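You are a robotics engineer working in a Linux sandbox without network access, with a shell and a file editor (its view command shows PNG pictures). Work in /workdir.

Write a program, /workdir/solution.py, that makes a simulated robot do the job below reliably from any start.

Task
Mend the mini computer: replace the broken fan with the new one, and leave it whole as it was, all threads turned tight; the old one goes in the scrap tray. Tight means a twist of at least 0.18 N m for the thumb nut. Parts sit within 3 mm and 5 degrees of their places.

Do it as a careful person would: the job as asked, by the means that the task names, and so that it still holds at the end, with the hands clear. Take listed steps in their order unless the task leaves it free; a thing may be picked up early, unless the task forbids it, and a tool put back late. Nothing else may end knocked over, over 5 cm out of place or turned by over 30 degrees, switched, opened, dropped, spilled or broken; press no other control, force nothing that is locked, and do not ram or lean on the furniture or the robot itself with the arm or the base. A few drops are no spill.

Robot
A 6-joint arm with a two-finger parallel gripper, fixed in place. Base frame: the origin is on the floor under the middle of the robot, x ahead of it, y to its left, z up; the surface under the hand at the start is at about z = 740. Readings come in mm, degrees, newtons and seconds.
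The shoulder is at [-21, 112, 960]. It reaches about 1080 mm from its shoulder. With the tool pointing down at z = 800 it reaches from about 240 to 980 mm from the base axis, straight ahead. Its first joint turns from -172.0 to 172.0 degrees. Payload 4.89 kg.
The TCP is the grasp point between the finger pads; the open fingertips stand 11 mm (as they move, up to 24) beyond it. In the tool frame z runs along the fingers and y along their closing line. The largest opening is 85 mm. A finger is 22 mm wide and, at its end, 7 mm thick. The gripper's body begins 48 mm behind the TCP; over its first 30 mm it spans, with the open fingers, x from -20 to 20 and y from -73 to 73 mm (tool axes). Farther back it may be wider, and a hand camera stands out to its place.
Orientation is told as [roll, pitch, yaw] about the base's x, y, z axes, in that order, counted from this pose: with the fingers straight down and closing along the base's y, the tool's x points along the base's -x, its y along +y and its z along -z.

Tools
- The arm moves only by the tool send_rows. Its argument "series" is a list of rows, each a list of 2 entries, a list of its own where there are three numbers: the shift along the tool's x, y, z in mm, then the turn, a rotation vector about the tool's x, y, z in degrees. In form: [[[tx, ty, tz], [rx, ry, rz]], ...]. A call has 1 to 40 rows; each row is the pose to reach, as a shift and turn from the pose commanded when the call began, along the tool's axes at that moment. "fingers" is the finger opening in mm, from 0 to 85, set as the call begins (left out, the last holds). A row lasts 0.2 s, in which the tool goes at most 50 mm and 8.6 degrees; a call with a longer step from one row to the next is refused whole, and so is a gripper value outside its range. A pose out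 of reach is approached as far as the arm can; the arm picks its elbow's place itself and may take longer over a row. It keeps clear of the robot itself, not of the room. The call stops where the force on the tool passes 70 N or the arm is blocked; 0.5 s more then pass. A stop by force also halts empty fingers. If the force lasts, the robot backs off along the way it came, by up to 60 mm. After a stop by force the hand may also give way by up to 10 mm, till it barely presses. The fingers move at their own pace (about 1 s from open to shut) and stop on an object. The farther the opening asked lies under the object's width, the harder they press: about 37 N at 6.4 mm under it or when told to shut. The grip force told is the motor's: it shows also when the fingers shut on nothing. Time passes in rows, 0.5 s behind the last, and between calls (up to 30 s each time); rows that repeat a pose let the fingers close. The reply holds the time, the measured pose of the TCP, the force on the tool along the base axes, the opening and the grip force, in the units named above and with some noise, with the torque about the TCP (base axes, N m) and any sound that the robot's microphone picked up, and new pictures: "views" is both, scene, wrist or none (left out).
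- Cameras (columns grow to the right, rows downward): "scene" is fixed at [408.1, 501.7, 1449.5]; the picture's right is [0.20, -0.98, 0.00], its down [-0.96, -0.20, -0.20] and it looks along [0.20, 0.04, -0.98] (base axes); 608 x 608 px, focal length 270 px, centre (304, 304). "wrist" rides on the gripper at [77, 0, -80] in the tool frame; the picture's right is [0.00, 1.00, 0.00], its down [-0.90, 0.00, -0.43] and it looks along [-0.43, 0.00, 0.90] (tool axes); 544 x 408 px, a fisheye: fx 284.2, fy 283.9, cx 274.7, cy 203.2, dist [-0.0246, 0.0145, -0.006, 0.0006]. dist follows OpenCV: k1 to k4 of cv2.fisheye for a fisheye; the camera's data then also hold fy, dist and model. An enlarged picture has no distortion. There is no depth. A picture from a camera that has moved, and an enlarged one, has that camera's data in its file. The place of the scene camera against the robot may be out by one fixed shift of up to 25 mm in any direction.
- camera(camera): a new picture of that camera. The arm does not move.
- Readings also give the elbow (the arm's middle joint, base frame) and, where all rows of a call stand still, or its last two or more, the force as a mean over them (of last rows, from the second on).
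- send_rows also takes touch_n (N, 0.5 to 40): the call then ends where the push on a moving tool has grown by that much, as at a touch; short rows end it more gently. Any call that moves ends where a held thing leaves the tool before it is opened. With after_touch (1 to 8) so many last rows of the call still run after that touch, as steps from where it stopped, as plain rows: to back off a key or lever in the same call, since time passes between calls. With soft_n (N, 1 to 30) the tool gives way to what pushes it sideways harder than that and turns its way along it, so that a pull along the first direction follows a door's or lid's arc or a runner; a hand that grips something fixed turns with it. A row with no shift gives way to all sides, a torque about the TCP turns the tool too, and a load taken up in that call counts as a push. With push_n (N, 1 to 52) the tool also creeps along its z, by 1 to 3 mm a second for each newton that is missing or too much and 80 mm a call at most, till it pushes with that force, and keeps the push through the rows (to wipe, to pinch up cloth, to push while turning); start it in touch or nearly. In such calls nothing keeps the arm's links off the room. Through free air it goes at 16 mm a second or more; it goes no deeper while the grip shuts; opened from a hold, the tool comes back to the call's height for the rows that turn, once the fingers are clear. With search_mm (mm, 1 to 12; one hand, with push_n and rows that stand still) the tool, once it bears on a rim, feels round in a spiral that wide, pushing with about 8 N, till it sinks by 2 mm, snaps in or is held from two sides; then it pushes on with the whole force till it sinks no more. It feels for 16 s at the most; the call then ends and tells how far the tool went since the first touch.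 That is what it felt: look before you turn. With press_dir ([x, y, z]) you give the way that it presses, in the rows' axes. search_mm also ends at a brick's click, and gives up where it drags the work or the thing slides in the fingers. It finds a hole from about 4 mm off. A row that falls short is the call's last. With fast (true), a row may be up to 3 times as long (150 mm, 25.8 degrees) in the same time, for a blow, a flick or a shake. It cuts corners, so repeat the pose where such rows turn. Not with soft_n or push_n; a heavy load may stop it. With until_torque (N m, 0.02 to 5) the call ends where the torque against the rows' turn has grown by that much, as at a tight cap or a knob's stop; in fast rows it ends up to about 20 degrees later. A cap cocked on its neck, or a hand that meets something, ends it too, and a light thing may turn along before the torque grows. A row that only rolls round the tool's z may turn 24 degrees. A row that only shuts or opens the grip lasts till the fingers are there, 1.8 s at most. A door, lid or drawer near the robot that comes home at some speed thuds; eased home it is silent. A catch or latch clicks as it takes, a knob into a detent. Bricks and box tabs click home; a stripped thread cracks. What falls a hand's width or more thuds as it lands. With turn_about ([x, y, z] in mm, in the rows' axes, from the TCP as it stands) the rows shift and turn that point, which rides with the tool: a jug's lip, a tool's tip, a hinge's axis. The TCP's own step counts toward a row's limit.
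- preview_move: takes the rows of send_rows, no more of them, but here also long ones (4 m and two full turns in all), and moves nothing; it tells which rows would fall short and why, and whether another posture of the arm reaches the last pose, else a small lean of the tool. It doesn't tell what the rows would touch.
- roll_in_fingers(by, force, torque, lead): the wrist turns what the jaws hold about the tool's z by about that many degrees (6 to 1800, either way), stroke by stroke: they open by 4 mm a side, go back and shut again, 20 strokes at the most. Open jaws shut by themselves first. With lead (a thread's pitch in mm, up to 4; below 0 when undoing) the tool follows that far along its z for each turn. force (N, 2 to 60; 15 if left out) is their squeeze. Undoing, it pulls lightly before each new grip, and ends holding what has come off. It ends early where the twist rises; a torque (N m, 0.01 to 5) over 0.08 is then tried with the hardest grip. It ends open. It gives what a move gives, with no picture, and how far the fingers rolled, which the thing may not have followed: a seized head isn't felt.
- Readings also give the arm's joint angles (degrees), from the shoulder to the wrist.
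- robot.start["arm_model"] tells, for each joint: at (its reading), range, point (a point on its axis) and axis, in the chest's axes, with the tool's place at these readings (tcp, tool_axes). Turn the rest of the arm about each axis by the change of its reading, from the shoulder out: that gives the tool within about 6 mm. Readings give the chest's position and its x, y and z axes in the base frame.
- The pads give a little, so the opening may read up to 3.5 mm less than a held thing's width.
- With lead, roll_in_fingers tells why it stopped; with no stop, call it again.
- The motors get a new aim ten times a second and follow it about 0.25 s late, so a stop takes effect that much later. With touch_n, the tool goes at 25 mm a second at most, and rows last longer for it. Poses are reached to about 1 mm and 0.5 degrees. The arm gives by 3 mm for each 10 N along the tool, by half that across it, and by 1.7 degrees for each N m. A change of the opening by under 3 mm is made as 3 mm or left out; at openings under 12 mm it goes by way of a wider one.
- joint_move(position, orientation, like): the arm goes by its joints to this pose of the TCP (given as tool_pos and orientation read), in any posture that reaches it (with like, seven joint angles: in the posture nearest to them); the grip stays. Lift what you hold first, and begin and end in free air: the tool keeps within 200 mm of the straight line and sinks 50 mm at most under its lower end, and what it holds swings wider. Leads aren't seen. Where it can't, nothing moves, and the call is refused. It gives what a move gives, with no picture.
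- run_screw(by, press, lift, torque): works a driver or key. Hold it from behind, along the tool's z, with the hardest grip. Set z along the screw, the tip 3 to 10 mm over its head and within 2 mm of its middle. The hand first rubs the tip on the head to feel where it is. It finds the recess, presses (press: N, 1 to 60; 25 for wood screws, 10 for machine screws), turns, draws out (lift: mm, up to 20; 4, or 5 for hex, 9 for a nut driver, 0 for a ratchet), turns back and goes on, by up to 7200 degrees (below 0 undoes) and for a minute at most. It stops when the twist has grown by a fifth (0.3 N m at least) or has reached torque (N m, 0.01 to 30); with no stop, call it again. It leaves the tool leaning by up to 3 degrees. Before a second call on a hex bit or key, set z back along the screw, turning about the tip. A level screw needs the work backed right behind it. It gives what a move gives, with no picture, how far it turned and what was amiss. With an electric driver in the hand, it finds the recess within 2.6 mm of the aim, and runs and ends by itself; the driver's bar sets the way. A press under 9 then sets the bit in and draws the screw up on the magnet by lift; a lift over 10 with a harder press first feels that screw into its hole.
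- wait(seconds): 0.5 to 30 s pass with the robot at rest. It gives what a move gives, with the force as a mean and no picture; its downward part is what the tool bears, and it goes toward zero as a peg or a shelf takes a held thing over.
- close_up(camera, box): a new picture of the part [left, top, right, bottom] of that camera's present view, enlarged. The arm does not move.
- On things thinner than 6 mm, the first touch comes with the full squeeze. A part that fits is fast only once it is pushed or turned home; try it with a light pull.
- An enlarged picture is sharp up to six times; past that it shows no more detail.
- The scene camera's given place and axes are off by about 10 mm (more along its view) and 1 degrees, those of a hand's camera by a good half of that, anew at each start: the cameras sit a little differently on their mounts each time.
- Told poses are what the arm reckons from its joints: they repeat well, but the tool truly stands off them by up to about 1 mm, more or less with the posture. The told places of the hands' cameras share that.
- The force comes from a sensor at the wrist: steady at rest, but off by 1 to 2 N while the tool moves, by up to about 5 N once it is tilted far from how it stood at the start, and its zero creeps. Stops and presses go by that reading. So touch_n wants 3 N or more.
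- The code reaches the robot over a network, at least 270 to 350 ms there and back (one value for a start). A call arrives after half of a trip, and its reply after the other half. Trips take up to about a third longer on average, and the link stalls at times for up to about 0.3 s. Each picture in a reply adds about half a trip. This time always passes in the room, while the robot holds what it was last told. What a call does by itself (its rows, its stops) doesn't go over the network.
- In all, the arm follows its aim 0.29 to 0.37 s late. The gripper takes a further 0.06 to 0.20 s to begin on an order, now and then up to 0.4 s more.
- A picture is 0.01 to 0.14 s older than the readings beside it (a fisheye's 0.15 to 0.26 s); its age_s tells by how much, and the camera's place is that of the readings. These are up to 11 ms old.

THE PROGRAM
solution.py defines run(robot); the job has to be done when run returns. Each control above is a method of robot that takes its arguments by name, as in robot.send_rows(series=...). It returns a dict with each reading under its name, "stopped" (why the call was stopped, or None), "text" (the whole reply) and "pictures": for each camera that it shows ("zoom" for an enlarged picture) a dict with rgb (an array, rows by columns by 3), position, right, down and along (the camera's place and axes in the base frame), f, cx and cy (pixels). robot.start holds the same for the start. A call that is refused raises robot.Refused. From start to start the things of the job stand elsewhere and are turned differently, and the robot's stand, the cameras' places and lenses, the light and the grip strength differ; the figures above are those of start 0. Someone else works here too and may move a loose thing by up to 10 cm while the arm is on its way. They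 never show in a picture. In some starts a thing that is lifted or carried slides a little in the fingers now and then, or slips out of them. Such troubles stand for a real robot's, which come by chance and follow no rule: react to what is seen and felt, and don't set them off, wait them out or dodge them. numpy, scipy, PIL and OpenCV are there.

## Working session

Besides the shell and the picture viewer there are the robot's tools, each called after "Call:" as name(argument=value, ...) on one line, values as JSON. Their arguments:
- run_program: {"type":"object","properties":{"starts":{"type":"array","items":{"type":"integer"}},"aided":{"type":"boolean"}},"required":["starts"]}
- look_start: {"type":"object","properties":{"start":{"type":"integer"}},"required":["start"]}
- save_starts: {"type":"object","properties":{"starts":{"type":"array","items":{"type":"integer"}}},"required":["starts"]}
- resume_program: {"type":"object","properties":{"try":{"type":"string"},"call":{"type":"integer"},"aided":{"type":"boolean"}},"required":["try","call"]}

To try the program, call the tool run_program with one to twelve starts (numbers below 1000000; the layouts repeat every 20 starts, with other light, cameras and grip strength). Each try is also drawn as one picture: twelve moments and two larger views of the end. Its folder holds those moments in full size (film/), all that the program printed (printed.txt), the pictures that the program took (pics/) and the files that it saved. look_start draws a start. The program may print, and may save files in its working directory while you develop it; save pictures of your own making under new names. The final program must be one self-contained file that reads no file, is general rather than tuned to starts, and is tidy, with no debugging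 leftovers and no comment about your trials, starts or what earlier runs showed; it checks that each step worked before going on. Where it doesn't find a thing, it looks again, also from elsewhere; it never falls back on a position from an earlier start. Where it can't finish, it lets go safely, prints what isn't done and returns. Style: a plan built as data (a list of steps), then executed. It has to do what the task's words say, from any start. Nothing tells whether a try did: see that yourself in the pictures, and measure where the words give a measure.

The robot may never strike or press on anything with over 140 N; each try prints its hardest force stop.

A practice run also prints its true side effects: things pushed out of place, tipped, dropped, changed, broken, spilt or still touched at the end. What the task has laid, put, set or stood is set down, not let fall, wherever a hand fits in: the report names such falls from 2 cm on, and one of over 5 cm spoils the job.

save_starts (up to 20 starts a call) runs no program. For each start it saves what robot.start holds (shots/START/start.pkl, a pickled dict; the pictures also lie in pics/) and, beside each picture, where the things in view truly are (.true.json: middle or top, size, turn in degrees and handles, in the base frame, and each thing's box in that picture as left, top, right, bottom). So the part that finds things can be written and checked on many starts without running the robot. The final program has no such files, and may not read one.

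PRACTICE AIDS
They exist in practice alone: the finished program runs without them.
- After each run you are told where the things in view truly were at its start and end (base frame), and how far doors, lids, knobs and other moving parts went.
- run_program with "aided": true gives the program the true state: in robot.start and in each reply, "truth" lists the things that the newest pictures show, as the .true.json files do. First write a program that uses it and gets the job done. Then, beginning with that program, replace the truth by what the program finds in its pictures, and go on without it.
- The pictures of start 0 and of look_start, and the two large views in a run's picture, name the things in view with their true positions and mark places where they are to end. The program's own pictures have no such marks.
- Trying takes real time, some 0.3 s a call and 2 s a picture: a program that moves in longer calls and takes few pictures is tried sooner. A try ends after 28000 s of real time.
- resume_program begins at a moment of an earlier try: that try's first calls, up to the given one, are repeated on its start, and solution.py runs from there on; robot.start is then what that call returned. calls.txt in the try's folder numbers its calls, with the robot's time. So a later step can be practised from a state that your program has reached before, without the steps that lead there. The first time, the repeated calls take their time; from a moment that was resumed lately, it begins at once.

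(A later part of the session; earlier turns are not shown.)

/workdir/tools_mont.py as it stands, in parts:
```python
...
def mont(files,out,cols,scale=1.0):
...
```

Call:
run_program(starts=[42,43,44,45,47,48,49,50,51,52,53,56])

```text
start 42: the program ran to its end; ended at 1106 s after 421 calls; force stops 0; side effects: none; picture: runs/028_start42/film.png
truly, at the start (base frame, mm): new fan middle [732.0, 200.0, 747.0], turned -163.0 degrees; drive caddy middle [688.0, 350.0, 783.0], turned -90.0 degrees; red brace middle [688.0, 350.0, 792.0], turned -90.0 degrees; blue air duct middle [711.0, 350.0, 767.0], turned -90.0 degrees; thumb nut middle [688.0, 418.0, 803.0], turned -90.0 degrees; thumb nut middle [688.0, 282.0, 803.0], turned -90.0 degrees; scrap tray top [530.0, 556.0, 744.0], turned 34.0 degrees; new display panel middle [678.0, -105.0, 765.0], turned 0.0 degrees; open computer case middle [688.0, 350.0, 772.0], turned -90.0 degrees
truly, at the end (base frame, mm): drive caddy middle [688.0, 351.0, 783.0], turned -90.0 degrees; red brace middle [688.0, 351.0, 792.0], turned -90.0 degrees; blue air duct middle [711.0, 351.0, 767.0], turned -90.0 degrees; thumb nut middle [688.0, 419.0, 803.0], turned -172.0 degrees; thumb nut middle [688.0, 283.0, 803.0], turned 139.0 degrees; broken fan middle [530.0, 557.0, 751.0], turned 34.0 degrees; scrap tray top [530.0, 556.0, 744.0], turned 34.0 degrees; open computer case middle [688.0, 351.0, 772.0], turned -90.0 degrees; scrap tray middle [530.0, 556.0, 755.0], turned 34.0 degrees; mini computer leaflet middle [909.0, 294.0, 873.0], turned -88.0 degrees
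The right thumb nut is tightened to 0.32 N m.
The left thumb nut is tightened to 0.31 N m.
The computer is mended.

start 43: the program ran to its end; ended at 1087 s after 419 calls; force stops 0; side effects: none; picture: runs/028_start43/film.png
truly, at the start (base frame, mm): new fan middle [649.0, 490.0, 747.0], turned 70.0 degrees; drive caddy middle [738.0, 300.0, 783.0], turned -90.0 degrees; red brace middle [738.0, 300.0, 792.0], turned -90.0 degrees; blue air duct middle [761.0, 300.0, 767.0], turned -90.0 degrees; thumb nut middle [738.0, 368.0, 803.0], turned -90.0 degrees; thumb nut middle [738.0, 232.0, 803.0], turned -90.0 degrees; scrap tray top [808.0, 530.0, 744.0], turned -90.0 degrees
truly, at the end (base frame, mm): drive caddy middle [738.0, 300.0, 783.0], turned -90.0 degrees; red brace middle [738.0, 300.0, 792.0], turned -90.0 degrees; blue air duct middle [760.0, 300.0, 767.0], turned -90.0 degrees; thumb nut middle [737.0, 368.0, 803.0], turned -171.0 degrees; thumb nut middle [738.0, 232.0, 803.0], turned 102.0 degrees; broken fan middle [808.0, 531.0, 751.0], turned -90.0 degrees; scrap tray top [808.0, 530.0, 744.0], turned -90.0 degrees; open computer case middle [738.0, 300.0, 772.0], turned -90.0 degrees; scrap tray middle [808.0, 530.0, 755.0], turned -90.0 degrees
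The right thumb nut is tightened to 0.30 N m.
The left thumb nut is tightened to 0.30 N m.
The computer is mended.

start 44: the program ran to its end; ended at 1098 s after 426 calls; force stops 0; side effects: none; picture: runs/028_start44/film.png
truly, at the start (base frame, mm): new fan middle [647.0, 373.0, 747.0], turned 58.0 degrees; drive caddy middle [738.0, 200.0, 783.0], turned -90.0 degrees; red brace middle [738.0, 200.0, 792.0], turned -90.0 degrees; blue air duct middle [761.0, 200.0, 767.0], turned -90.0 degrees; thumb nut middle [738.0, 268.0, 803.0], turned -90.0 degrees; thumb nut middle [738.0, 132.0, 803.0], turned -90.0 degrees; scrap tray top [808.0, 430.0, 744.0], turned -90.0 degrees; new display panel middle [728.0, -255.0, 765.0], turned 0.0 degrees
truly, at the end (base frame, mm): drive caddy middle [737.0, 200.0, 783.0], turned -90.0 degrees; red brace middle [737.0, 201.0, 792.0], turned -90.0 degrees; blue air duct middle [760.0, 201.0, 767.0], turned -90.0 degrees; thumb nut middle [737.0, 269.0, 803.0], turned 99.0 degrees; thumb nut middle [738.0, 133.0, 803.0], turned -141.0 degrees; broken fan middle [808.0, 430.0, 751.0], turned -90.0 degrees; scrap tray top [808.0, 430.0, 744.0], turned -90.0 degrees; open computer case middle [738.0, 201.0, 772.0], turned -90.0 degrees; scrap tray middle [808.0, 430.0, 755.0], turned -90.0 degrees
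The right thumb nut is tightened to 0.32 N m.
The left thumb nut is tightened to 0.32 N m.
The computer is mended.

start 45: the program ran to its end; ended at 1032 s after 421 calls; force stops 0; side effects: none; picture: runs/028_start45/film.png
truly, at the start (base frame, mm): new fan middle [686.0, 451.0, 747.0], turned -114.0 degrees; drive caddy middle [738.0, 300.0, 783.0], turned -90.0 degrees; red brace middle [738.0, 300.0, 792.0], turned -90.0 degrees; blue air duct middle [761.0, 300.0, 767.0], turned -90.0 degrees; thumb nut middle [738.0, 368.0, 803.0], turned -90.0 degrees; thumb nut middle [738.0, 232.0, 803.0], turned -90.0 degrees; scrap tray top [808.0, 530.0, 744.0], turned -90.0 degrees; new display panel middle [728.0, -155.0, 765.0], turned 0.0 degrees
truly, at the end (base frame, mm): drive caddy middle [739.0, 301.0, 783.0], turned -90.0 degrees; red brace middle [738.0, 300.0, 792.0], turned -90.0 degrees; blue air duct middle [761.0, 300.0, 767.0], turned -90.0 degrees; thumb nut middle [738.0, 368.0, 803.0], turned -172.0 degrees; thumb nut middle [738.0, 232.0, 803.0], turned 100.0 degrees; broken fan middle [809.0, 528.0, 751.0], turned -90.0 degrees; scrap tray top [808.0, 530.0, 744.0], turned -90.0 degrees; open computer case middle [738.0, 300.0, 772.0], turned -90.0 degrees; scrap tray middle [808.0, 530.0, 755.0], turned -90.0 degrees
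The right thumb nut is tightened to 0.34 N m.
The left thumb nut is tightened to 0.32 N m.
The computer is mended.

start 47: the program ran to its end; ended at 1067 s after 432 calls; force stops 0; side effects: none; picture: runs/028_start47/film.png
truly, at the start (base frame, mm): new fan middle [547.0, 501.0, 747.0], turned 105.0 degrees; drive caddy middle [638.0, 250.0, 783.0], turned -90.0 degrees; red brace middle [638.0, 250.0, 792.0], turned -90.0 degrees; blue air duct middle [661.0, 250.0, 767.0], turned -90.0 degrees; thumb nut middle [638.0, 318.0, 803.0], turned -90.0 degrees; thumb nut middle [638.0, 182.0, 803.0], turned -90.0 degrees; scrap tray top [708.0, 480.0, 744.0], turned -90.0 degrees
truly, at the end (base frame, mm): drive caddy middle [639.0, 250.0, 783.0], turned -90.0 degrees; red brace middle [638.0, 250.0, 792.0], turned -90.0 degrees; blue air duct middle [660.0, 250.0, 767.0], turned -90.0 degrees; thumb nut middle [637.0, 318.0, 803.0], turned -168.0 degrees; thumb nut middle [638.0, 182.0, 803.0], turned -142.0 degrees; broken fan middle [707.0, 480.0, 751.0], turned -90.0 degrees; scrap tray top [708.0, 480.0, 744.0], turned -90.0 degrees; open computer case middle [638.0, 250.0, 772.0], turned -90.0 degrees; scrap tray middle [708.0, 480.0, 755.0], turned -90.0 degrees
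Trying to put the broken fan in the scrap tray: the broken fan has slipped out of the fingers.
The right thumb nut is tightened to 0.33 N m.
The left thumb nut is tightened to 0.30 N m.
The computer is mended.

start 48: the program ran to its end; ended at 1109 s after 431 calls; force stops 0; side effects: none; picture: runs/028_start48/film.png
truly, at the start (base frame, mm): new fan middle [524.0, 338.0, 747.0], turned -100.0 degrees; drive caddy middle [638.0, 200.0, 783.0], turned -90.0 degrees; red brace middle [638.0, 200.0, 792.0], turned -90.0 degrees; blue air duct middle [661.0, 200.0, 767.0], turned -90.0 degrees; thumb nut middle [638.0, 268.0, 803.0], turned -90.0 degrees; thumb nut middle [638.0, 132.0, 803.0], turned -90.0 degrees; scrap tray top [708.0, 430.0, 744.0], turned -90.0 degrees; open computer case middle [638.0, 200.0, 772.0], turned -90.0 degrees; scrap tray middle [708.0, 430.0, 755.0], turned -90.0 degrees; mini computer leaflet middle [892.0, 203.0, 873.0], turned -90.0 degrees
truly, at the end (base frame, mm): drive caddy middle [639.0, 200.0, 783.0], turned -90.0 degrees; red brace middle [638.0, 200.0, 792.0], turned -90.0 degrees; blue air duct middle [661.0, 200.0, 767.0], turned -90.0 degrees; thumb nut middle [638.0, 268.0, 803.0], turned -169.0 degrees; thumb nut middle [638.0, 132.0, 803.0], turned -140.0 degrees; broken fan middle [708.0, 431.0, 751.0], turned -90.0 degrees; scrap tray top [708.0, 430.0, 744.0], turned -90.0 degrees; open computer case middle [638.0, 200.0, 772.0], turned -90.0 degrees; scrap tray middle [708.0, 430.0, 755.0], turned -90.0 degrees
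Trying to fit the drive caddy: the fingers have not closed on the drive caddy.
Trying to fit the drive caddy: the drive caddy was not where it had been.
The right thumb nut is tightened to 0.30 N m.
The left thumb nut is tightened to 0.31 N m.
The computer is mended.

start 49: the program ran to its end; ended at 1129 s after 444 calls; force stops 0; side effects: none; picture: runs/028_start49/film.png
truly, at the start (base frame, mm): new fan middle [559.0, 450.0, 747.0], turned -140.0 degrees; drive caddy middle [638.0, 300.0, 783.0], turned -90.0 degrees; red brace middle [638.0, 300.0, 792.0], turned -90.0 degrees; blue air duct middle [661.0, 300.0, 767.0], turned -90.0 degrees; thumb nut middle [638.0, 368.0, 803.0], turned -90.0 degrees; thumb nut middle [638.0, 232.0, 803.0], turned -90.0 degrees; scrap tray top [708.0, 530.0, 744.0], turned -90.0 degrees; open computer case middle [638.0, 300.0, 772.0], turned -90.0 degrees; mini computer leaflet middle [880.0, 226.0, 873.0], turned -86.0 degrees
truly, at the end (base frame, mm): drive caddy middle [637.0, 300.0, 783.0], turned -90.0 degrees; red brace middle [637.0, 300.0, 792.0], turned -90.0 degrees; blue air duct middle [660.0, 300.0, 767.0], turned -90.0 degrees; thumb nut middle [637.0, 368.0, 803.0], turned -175.0 degrees; thumb nut middle [637.0, 232.0, 803.0], turned 86.0 degrees; broken fan middle [708.0, 529.0, 751.0], turned -90.0 degrees; scrap tray top [708.0, 530.0, 744.0], turned -90.0 degrees; open computer case middle [637.0, 300.0, 772.0], turned -90.0 degrees; scrap tray middle [708.0, 530.0, 755.0], turned -90.0 degrees
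Trying to fit the brace: the arm was stopped: stopped in row 7: the force on the tool changed by as much as was asked; the commanded pose now lies on the row's line, as far along as the tool got.
Trying to fit the brace: the brace was not where it had been.
The right thumb nut is tightened to 0.30 N m.
The left thumb nut is tightened to 0.34 N m.
The computer is mended.

start 50: the program ran to its end; ended at 1052 s after 410 calls; force stops 0; side effects: none; picture: runs/028_start50/film.png
truly, at the start (base frame, mm): new fan middle [547.0, 451.0, 747.0], turned -69.0 degrees; drive caddy middle [638.0, 250.0, 783.0], turned -90.0 degrees; red brace middle [638.0, 250.0, 792.0], turned -90.0 degrees; blue air duct middle [661.0, 250.0, 767.0], turned -90.0 degrees; thumb nut middle [638.0, 318.0, 803.0], turned -90.0 degrees; thumb nut middle [638.0, 182.0, 803.0], turned -90.0 degrees; scrap tray top [708.0, 480.0, 744.0], turned -90.0 degrees; open computer case middle [638.0, 250.0, 772.0], turned -90.0 degrees; mini computer leaflet middle [870.0, 177.0, 873.0], turned -84.0 degrees
truly, at the end (base frame, mm): drive caddy middle [639.0, 251.0, 783.0], turned -90.0 degrees; red brace middle [639.0, 250.0, 792.0], turned -90.0 degrees; blue air duct middle [661.0, 250.0, 767.0], turned -90.0 degrees; thumb nut middle [638.0, 318.0, 803.0], turned -173.0 degrees; thumb nut middle [638.0, 182.0, 803.0], turned -158.0 degrees; broken fan middle [707.0, 480.0, 751.0], turned -90.0 degrees; scrap tray top [708.0, 480.0, 744.0], turned -90.0 degrees; open computer case middle [638.0, 250.0, 772.0], turned -90.0 degrees; scrap tray middle [708.0, 480.0, 755.0], turned -90.0 degrees
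The right thumb nut is tightened to 0.32 N m.
The left thumb nut is tightened to 0.32 N m.
The computer is mended.

start 51: the program ran to its end; ended at 1083 s after 417 calls; force stops 0; side effects: none; picture: runs/028_start51/film.png
truly, at the start (base frame, mm): new fan middle [560.0, 406.0, 747.0], turned 36.0 degrees; drive caddy middle [688.0, 200.0, 783.0], turned -90.0 degrees; red brace middle [688.0, 200.0, 792.0], turned -90.0 degrees; blue air duct middle [711.0, 200.0, 767.0], turned -90.0 degrees; thumb nut middle [688.0, 268.0, 803.0], turned -90.0 degrees; scrap tray top [758.0, 430.0, 744.0], turned -90.0 degrees
truly, at the end (base frame, mm): drive caddy middle [688.0, 200.0, 783.0], turned -90.0 degrees; red brace middle [688.0, 200.0, 792.0], turned -90.0 degrees; blue air duct middle [710.0, 200.0, 767.0], turned -90.0 degrees; thumb nut middle [688.0, 268.0, 803.0], turned 102.0 degrees; thumb nut middle [688.0, 132.0, 803.0], turned -142.0 degrees; broken fan middle [757.0, 431.0, 751.0], turned -90.0 degrees; scrap tray top [758.0, 430.0, 744.0], turned -90.0 degrees; open computer case middle [688.0, 200.0, 772.0], turned -90.0 degrees; scrap tray middle [758.0, 430.0, 755.0], turned -90.0 degrees
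The right thumb nut is tightened to 0.30 N m.
The left thumb nut is tightened to 0.30 N m.
The computer is mended.

start 52: the program ran to its end; ended at 1074 s after 416 calls; force stops 0; side effects: none; picture: runs/028_start52/film.png
truly, at the start (base frame, mm): new fan middle [556.0, 574.0, 747.0], turned -108.0 degrees; drive caddy middle [638.0, 350.0, 783.0], turned -90.0 degrees; red brace middle [638.0, 350.0, 792.0], turned -90.0 degrees; blue air duct middle [661.0, 350.0, 767.0], turned -90.0 degrees; thumb nut middle [638.0, 418.0, 803.0], turned -90.0 degrees; thumb nut middle [638.0, 282.0, 803.0], turned -90.0 degrees; scrap tray top [680.0, 525.0, 744.0], turned 167.0 degrees; open computer case middle [638.0, 350.0, 772.0], turned -90.0 degrees; mini computer leaflet middle [896.0, 428.0, 873.0], turned -92.0 degrees; scrap tray middle [680.0, 525.0, 755.0], turned 167.0 degrees
truly, at the end (base frame, mm): drive caddy middle [637.0, 350.0, 783.0], turned -90.0 degrees; red brace middle [638.0, 351.0, 792.0], turned -90.0 degrees; blue air duct middle [660.0, 350.0, 767.0], turned -90.0 degrees; thumb nut middle [637.0, 418.0, 803.0], turned -170.0 degrees; thumb nut middle [637.0, 282.0, 803.0], turned -167.0 degrees; broken fan middle [680.0, 525.0, 751.0], turned -13.0 degrees; scrap tray top [680.0, 525.0, 744.0], turned 167.0 degrees; open computer case middle [637.0, 350.0, 772.0], turned -90.0 degrees; scrap tray middle [680.0, 525.0, 755.0], turned 167.0 degrees
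The right thumb nut is tightened to 0.31 N m.
The left thumb nut is tightened to 0.32 N m.
The computer is mended.

start 53: the program ran to its end; ended at 1115 s after 436 calls; force stops 0; side effects: none; picture: runs/028_start53/film.png
truly, at the start (base frame, mm): new fan middle [635.0, 636.0, 747.0], turned -84.0 degrees; drive caddy middle [638.0, 250.0, 783.0], turned -90.0 degrees; red brace middle [638.0, 250.0, 792.0], turned -90.0 degrees; blue air duct middle [661.0, 250.0, 767.0], turned -90.0 degrees; thumb nut middle [638.0, 318.0, 803.0], turned -90.0 degrees; thumb nut middle [638.0, 182.0, 803.0], turned -90.0 degrees; scrap tray top [671.0, 411.0, 744.0], turned -171.0 degrees; open computer case middle [638.0, 250.0, 772.0], turned -90.0 degrees; mini computer leaflet middle [886.0, 305.0, 873.0], turned -86.0 degrees; scrap tray middle [671.0, 411.0, 755.0], turned -171.0 degrees
truly, at the end (base frame, mm): drive caddy middle [638.0, 251.0, 783.0], turned -90.0 degrees; red brace middle [638.0, 250.0, 792.0], turned -90.0 degrees; blue air duct middle [660.0, 251.0, 767.0], turned -90.0 degrees; thumb nut middle [637.0, 318.0, 803.0], turned -172.0 degrees; thumb nut middle [638.0, 182.0, 803.0], turned 84.0 degrees; broken fan middle [672.0, 411.0, 751.0], turned 8.0 degrees; scrap tray top [671.0, 411.0, 744.0], turned -171.0 degrees; open computer case middle [638.0, 250.0, 772.0], turned -90.0 degrees; scrap tray middle [671.0, 411.0, 755.0], turned -171.0 degrees
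The right thumb nut is tightened to 0.30 N m.
The left thumb nut is tightened to 0.32 N m.
The computer is mended.

start 56: the program ran to its end; ended at 1045 s after 412 calls; force stops 0; side effects: none; picture: runs/028_start56/film.png
truly, at the start (base frame, mm): new fan middle [625.0, 544.0, 747.0], turned 162.0 degrees; drive caddy middle [738.0, 250.0, 783.0], turned -90.0 degrees; red brace middle [738.0, 250.0, 792.0], turned -90.0 degrees; blue air duct middle [761.0, 250.0, 767.0], turned -90.0 degrees; thumb nut middle [738.0, 318.0, 803.0], turned -90.0 degrees; thumb nut middle [738.0, 182.0, 803.0], turned -90.0 degrees; scrap tray top [774.0, 431.0, 744.0], turned 77.0 degrees; new display panel middle [728.0, -205.0, 765.0], turned 0.0 degrees
truly, at the end (base frame, mm): drive caddy middle [738.0, 251.0, 783.0], turned -89.0 degrees; red brace middle [737.0, 251.0, 792.0], turned -89.0 degrees; blue air duct middle [760.0, 251.0, 767.0], turned -90.0 degrees; thumb nut middle [737.0, 318.0, 803.0], turned -171.0 degrees; thumb nut middle [738.0, 182.0, 803.0], turned -140.0 degrees; broken fan middle [775.0, 432.0, 751.0], turned -103.0 degrees; scrap tray top [774.0, 431.0, 744.0], turned 77.0 degrees; open computer case middle [738.0, 250.0, 772.0], turned -90.0 degrees; scrap tray middle [774.0, 431.0, 755.0], turned 77.0 degrees
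The right thumb nut is tightened to 0.31 N m.
The left thumb nut is tightened to 0.34 N m.
The computer is mended.
```

View /workdir/runs/028_start49/film.png

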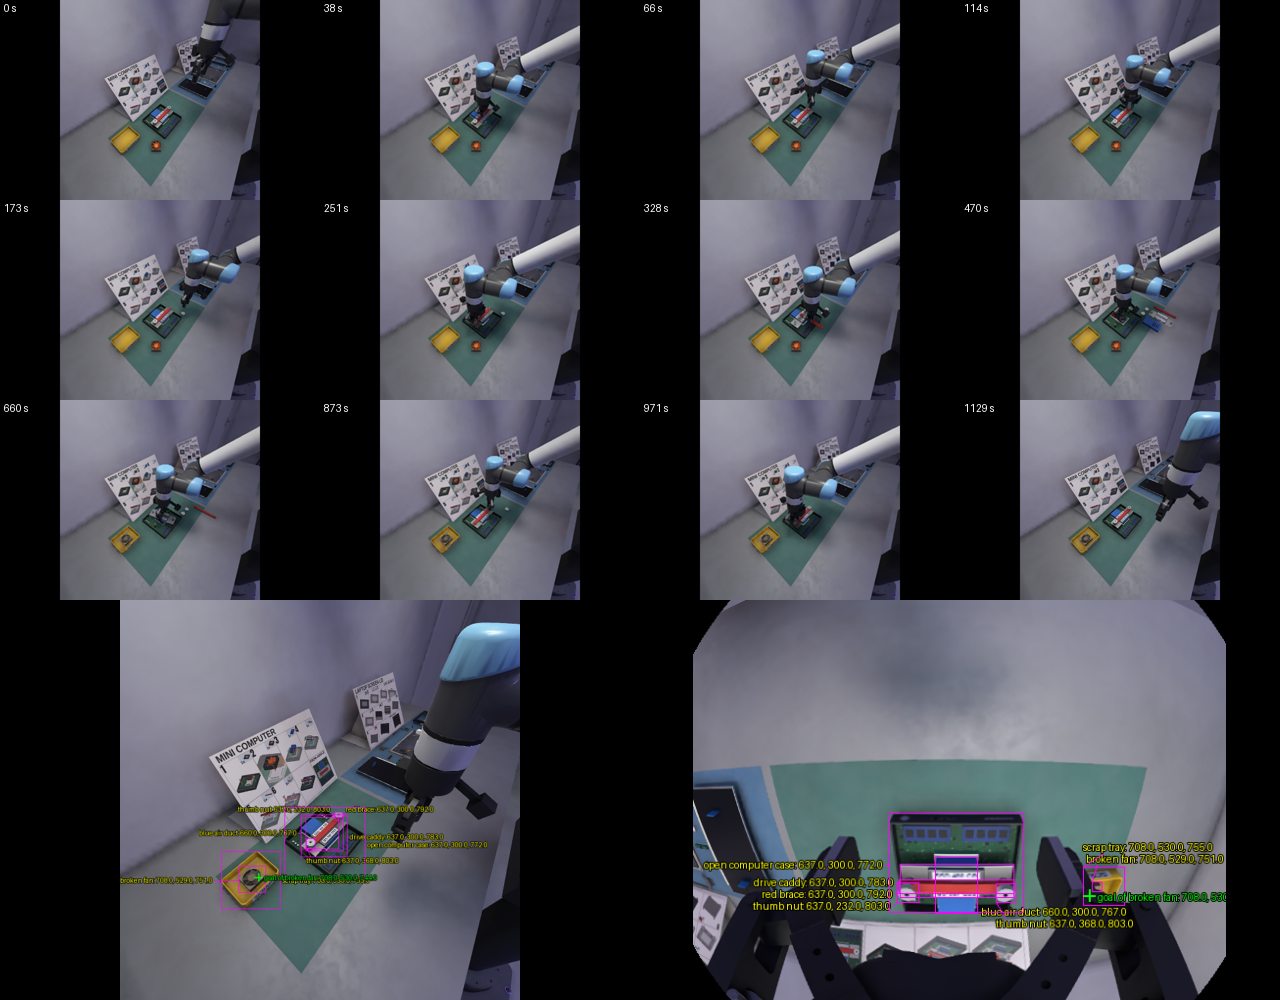

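```bash
cd /workdir && ls runs/028_start47 runs/028_start47/film && ls runs/028_start47/pics | wc -l && head -c 1500 runs/028_start47/calls.txt; cat tools_mont.py | head -30
```

```text
runs/028_start47:
calls.txt
film
film.png
pics
printed.txt
solution.py

runs/028_start47/film:
00_0s.png
01_45s.png
02_72s.png
03_119s.png
04_174s.png
05_264s.png
06_337s.png
07_468s.png
08_654s.png
09_856s.png
10_951s.png
11_1067s.png
150
1 4.0 s send_rows
2 4.3 s camera
3 7.2 s send_rows
4 7.5 s close_up
5 9.4 s send_rows
6 11.7 s send_rows
7 12.0 s close_up
8 13.9 s send_rows
9 16.2 s send_rows
10 16.5 s close_up
11 18.8 s send_rows
12 20.9 s send_rows
13 21.1 s close_up
14 23.0 s send_rows
15 25.1 s send_rows
16 25.4 s close_up
17 31.6 s send_rows
18 33.7 s send_rows
19 35.5 s send_rows
20 37.9 s send_rows
21 39.2 s send_rows
22 41.7 s send_rows
23 44.8 s send_rows
24 45.1 s camera
25 49.4 s send_rows
26 49.6 s camera
27 53.7 s send_rows
28 56.8 s send_rows
29 57.1 s close_up
30 57.7 s close_up
31 59.9 s send_rows
32 61.6 s send_rows
33 62.9 s send_rows
34 64.2 s send_rows
35 66.7 s send_rows
36 68.4 s send_rows
37 72.0 s send_rows
38 75.7 s send_rows
39 79.8 s send_rows
40 83.5 s send_rows
41 87.4 s send_rows
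42 91.1 s send_rows
43 95.0 s send_rows
44 98.7 s send_rows
45 102.8 s send_rows
46 106.6 s send_rows
47 110.7 s send_rows
48 114.9 s send_rows
49 118.8 s send_rows
50 120.1 s send_rows
51 121.2 s send_rows
52 125.2 s send_rows
53 129.1 s send_rows
54 130.4 s send_rows
55 131.7 s send_rows
56 133.0 s send_rows
57 134.3 s send_rows
58 136.2 s send_rows
59 136.5 s close_up
60 145.8 s send_rows
61 148.6 s send_rows
62 149.9 s send_rows
63 154.4 s send_rows
64 154.7 s close_up
65 157.1 s send_rows
66 160.0 s send_rows
67 160.3 s close_up
68 160.8 s close_up
69 163.0 s send_rows
70 164.3 s send_rows
71 165.7 s send_rows
72 168.2 s send_rows
73 169.7 s send_rows
74 173.6 s send_rows
75 177.7 s send_rows
76 import sys,cv2,numpy as np
def mont(files,out,cols,scale=1.0):
    ims=[cv2.imread(f) for f in files]
    h=max(i.shape[0] for i in ims); w=max(i.shape[1] for i in ims)
    rows=(len(ims)+cols-1)//cols
    M=np.zeros((rows*h,cols*w,3),np.uint8)
    for k,i in enumerate(ims):
        i=i.copy()
        cv2.putText(i,files[k][-28:],(4,14),0,0.45,(0,255,255),1)
        M[k//cols*h:k//cols*h+i.shape[0],k%cols*w:k%cols*w+i.shape[1]]=i
    if scale!=1: M=cv2.resize(M,None,fx=scale,fy=scale,interpolation=cv2.INTER_AREA)
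    cv2.imwrite(out,M)
if __name__=='__main__':
    mont(sys.argv[4:],sys.argv[1],int(sys.argv[2]),float(sys.argv[3]))
```

```bash
cd /workdir && ls runs/028_start47/pics | head -8 && cat > dev/newfan_check.py <<'EOF'
import glob,sys,cv2,numpy as np
sys.path.insert(0,'.')
from tools_mont import mont
out=[]
for d in sorted(glob.glob(f'runs/{sys.argv[1]}_start*')):
    last=None
    for f in sorted(glob.glob(d+'/pics/*.png')):
        im=cv2.imread(f).astype(float); b,g,r=im[...,0],im[...,1],im[...,2]
        o=((r>1.5*g)&(g>1.25*b)&(r>70)).mean()
        if o>0.08: last=f
    im=cv2.resize(cv2.imread(last),(380,340)); n=f'/tmp/{d[-7:]}_{last.split("/")[-1]}'; cv2.imwrite(n,im); out.append(n)
mont(out,'m1.png',4)
EOF
python3 dev/newfan_check.py 028
```

```text
000_scene.json
000_scene.png
000_wrist.json
000_wrist.png
002_wrist.json
002_wrist.png
005_zoom.json
005_zoom.png
```

View /workdir/m1.png

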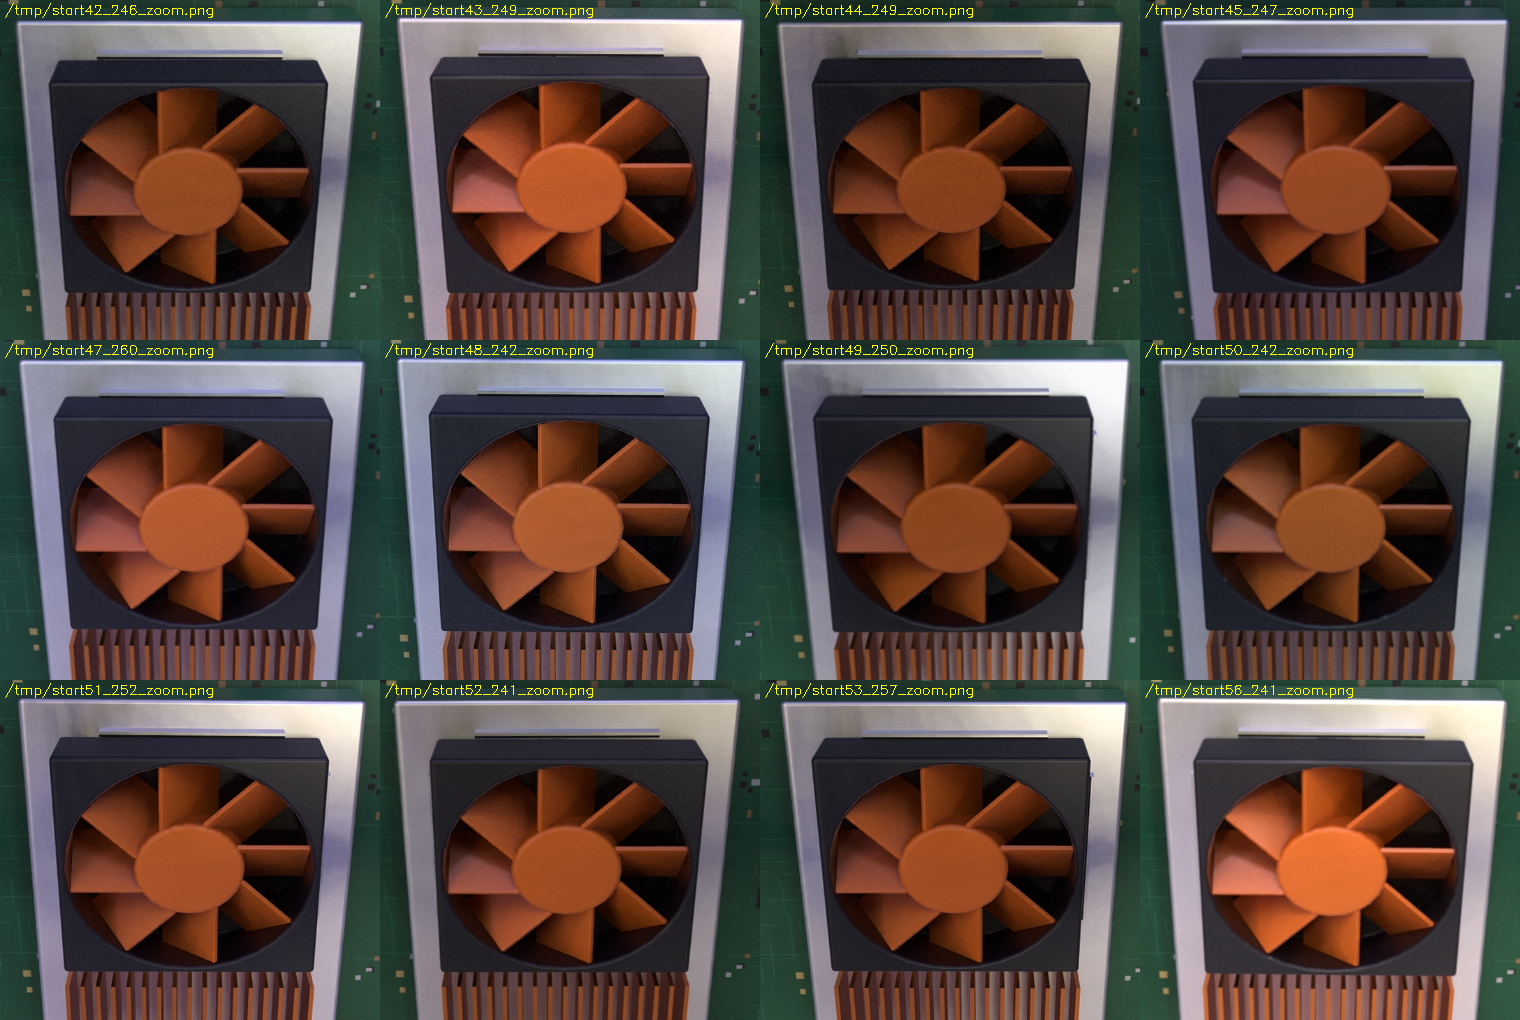

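```bash
cd /workdir && for s in 47 48 49; do echo $s; ls runs/028_start$s/pics/*wrist.png | xargs -n1 basename | tr '\n' ' '; echo; ls runs/028_start$s/pics/*zoom.png | xargs -n1 basename | sed 's/_zoom.png//' | tr '\n' ' '; echo; done
```

```text
47
000_wrist.png 002_wrist.png 030_wrist.png 032_wrist.png 215_wrist.png 218_wrist.png 
005 008 012 016 019 036 037 077 084 087 088 120 129 132 133 143 152 154 155 165 174 176 177 187 194 196 197 207 222 229 231 237 239 246 251 252 259 260 263 270 273 274 284 285 287 294 299 300 307 308 311 318 324 325 332 333 336 343 346 347 381 388 392 393 425 426 454 455 
48
000_wrist.png 002_wrist.png 031_wrist.png 033_wrist.png 282_wrist.png 
005 008 012 016 020 037 038 074 081 084 085 119 128 131 133 143 151 154 155 167 175 177 178 188 197 199 200 209 214 220 222 229 233 234 241 242 244 252 257 258 267 268 270 280 284 291 297 298 305 306 309 316 322 323 330 331 334 342 344 345 380 387 392 393 424 425 451 452 
49
000_wrist.png 002_wrist.png 032_wrist.png 035_wrist.png 310_wrist.png 
005 008 012 016 020 039 040 085 092 095 096 129 138 141 142 152 155 163 165 166 176 185 187 188 197 204 206 207 217 222 227 229 237 241 242 249 250 252 260 263 264 274 275 277 284 289 290 297 298 300 308 312 319 325 326 333 334 337 345 347 348 383 390 395 396 427 429 460 461 
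```

```bash
cd /workdir && cat > /tmp/m.py <<'EOF'
import sys,cv2
sys.path.insert(0,'/workdir')
from tools_mont import mont
fs=[]
for s,ns in ((47,['207_zoom','215_wrist','218_wrist','222_zoom']),(48,['277_zoom','280_zoom','282_wrist','284_zoom']),(49,['300_zoom','308_zoom','310_wrist','312_zoom'])):
    for n in ns:
        import os
        f=f'/workdir/runs/028_start{s}/pics/{n}.png'
        if not os.path.exists(f): f=f'/workdir/runs/028_start{s}/pics/270_zoom.png'; n='270_zoom'
        o=f'/tmp/s{s}_{n}.png'; cv2.imwrite(o,cv2.resize(cv2.imread(f),(400,300))); fs.append(o)
mont(fs,'/workdir/m2.png',4)
EOF
python3 /tmp/m.py
```

```text
(no output)
```

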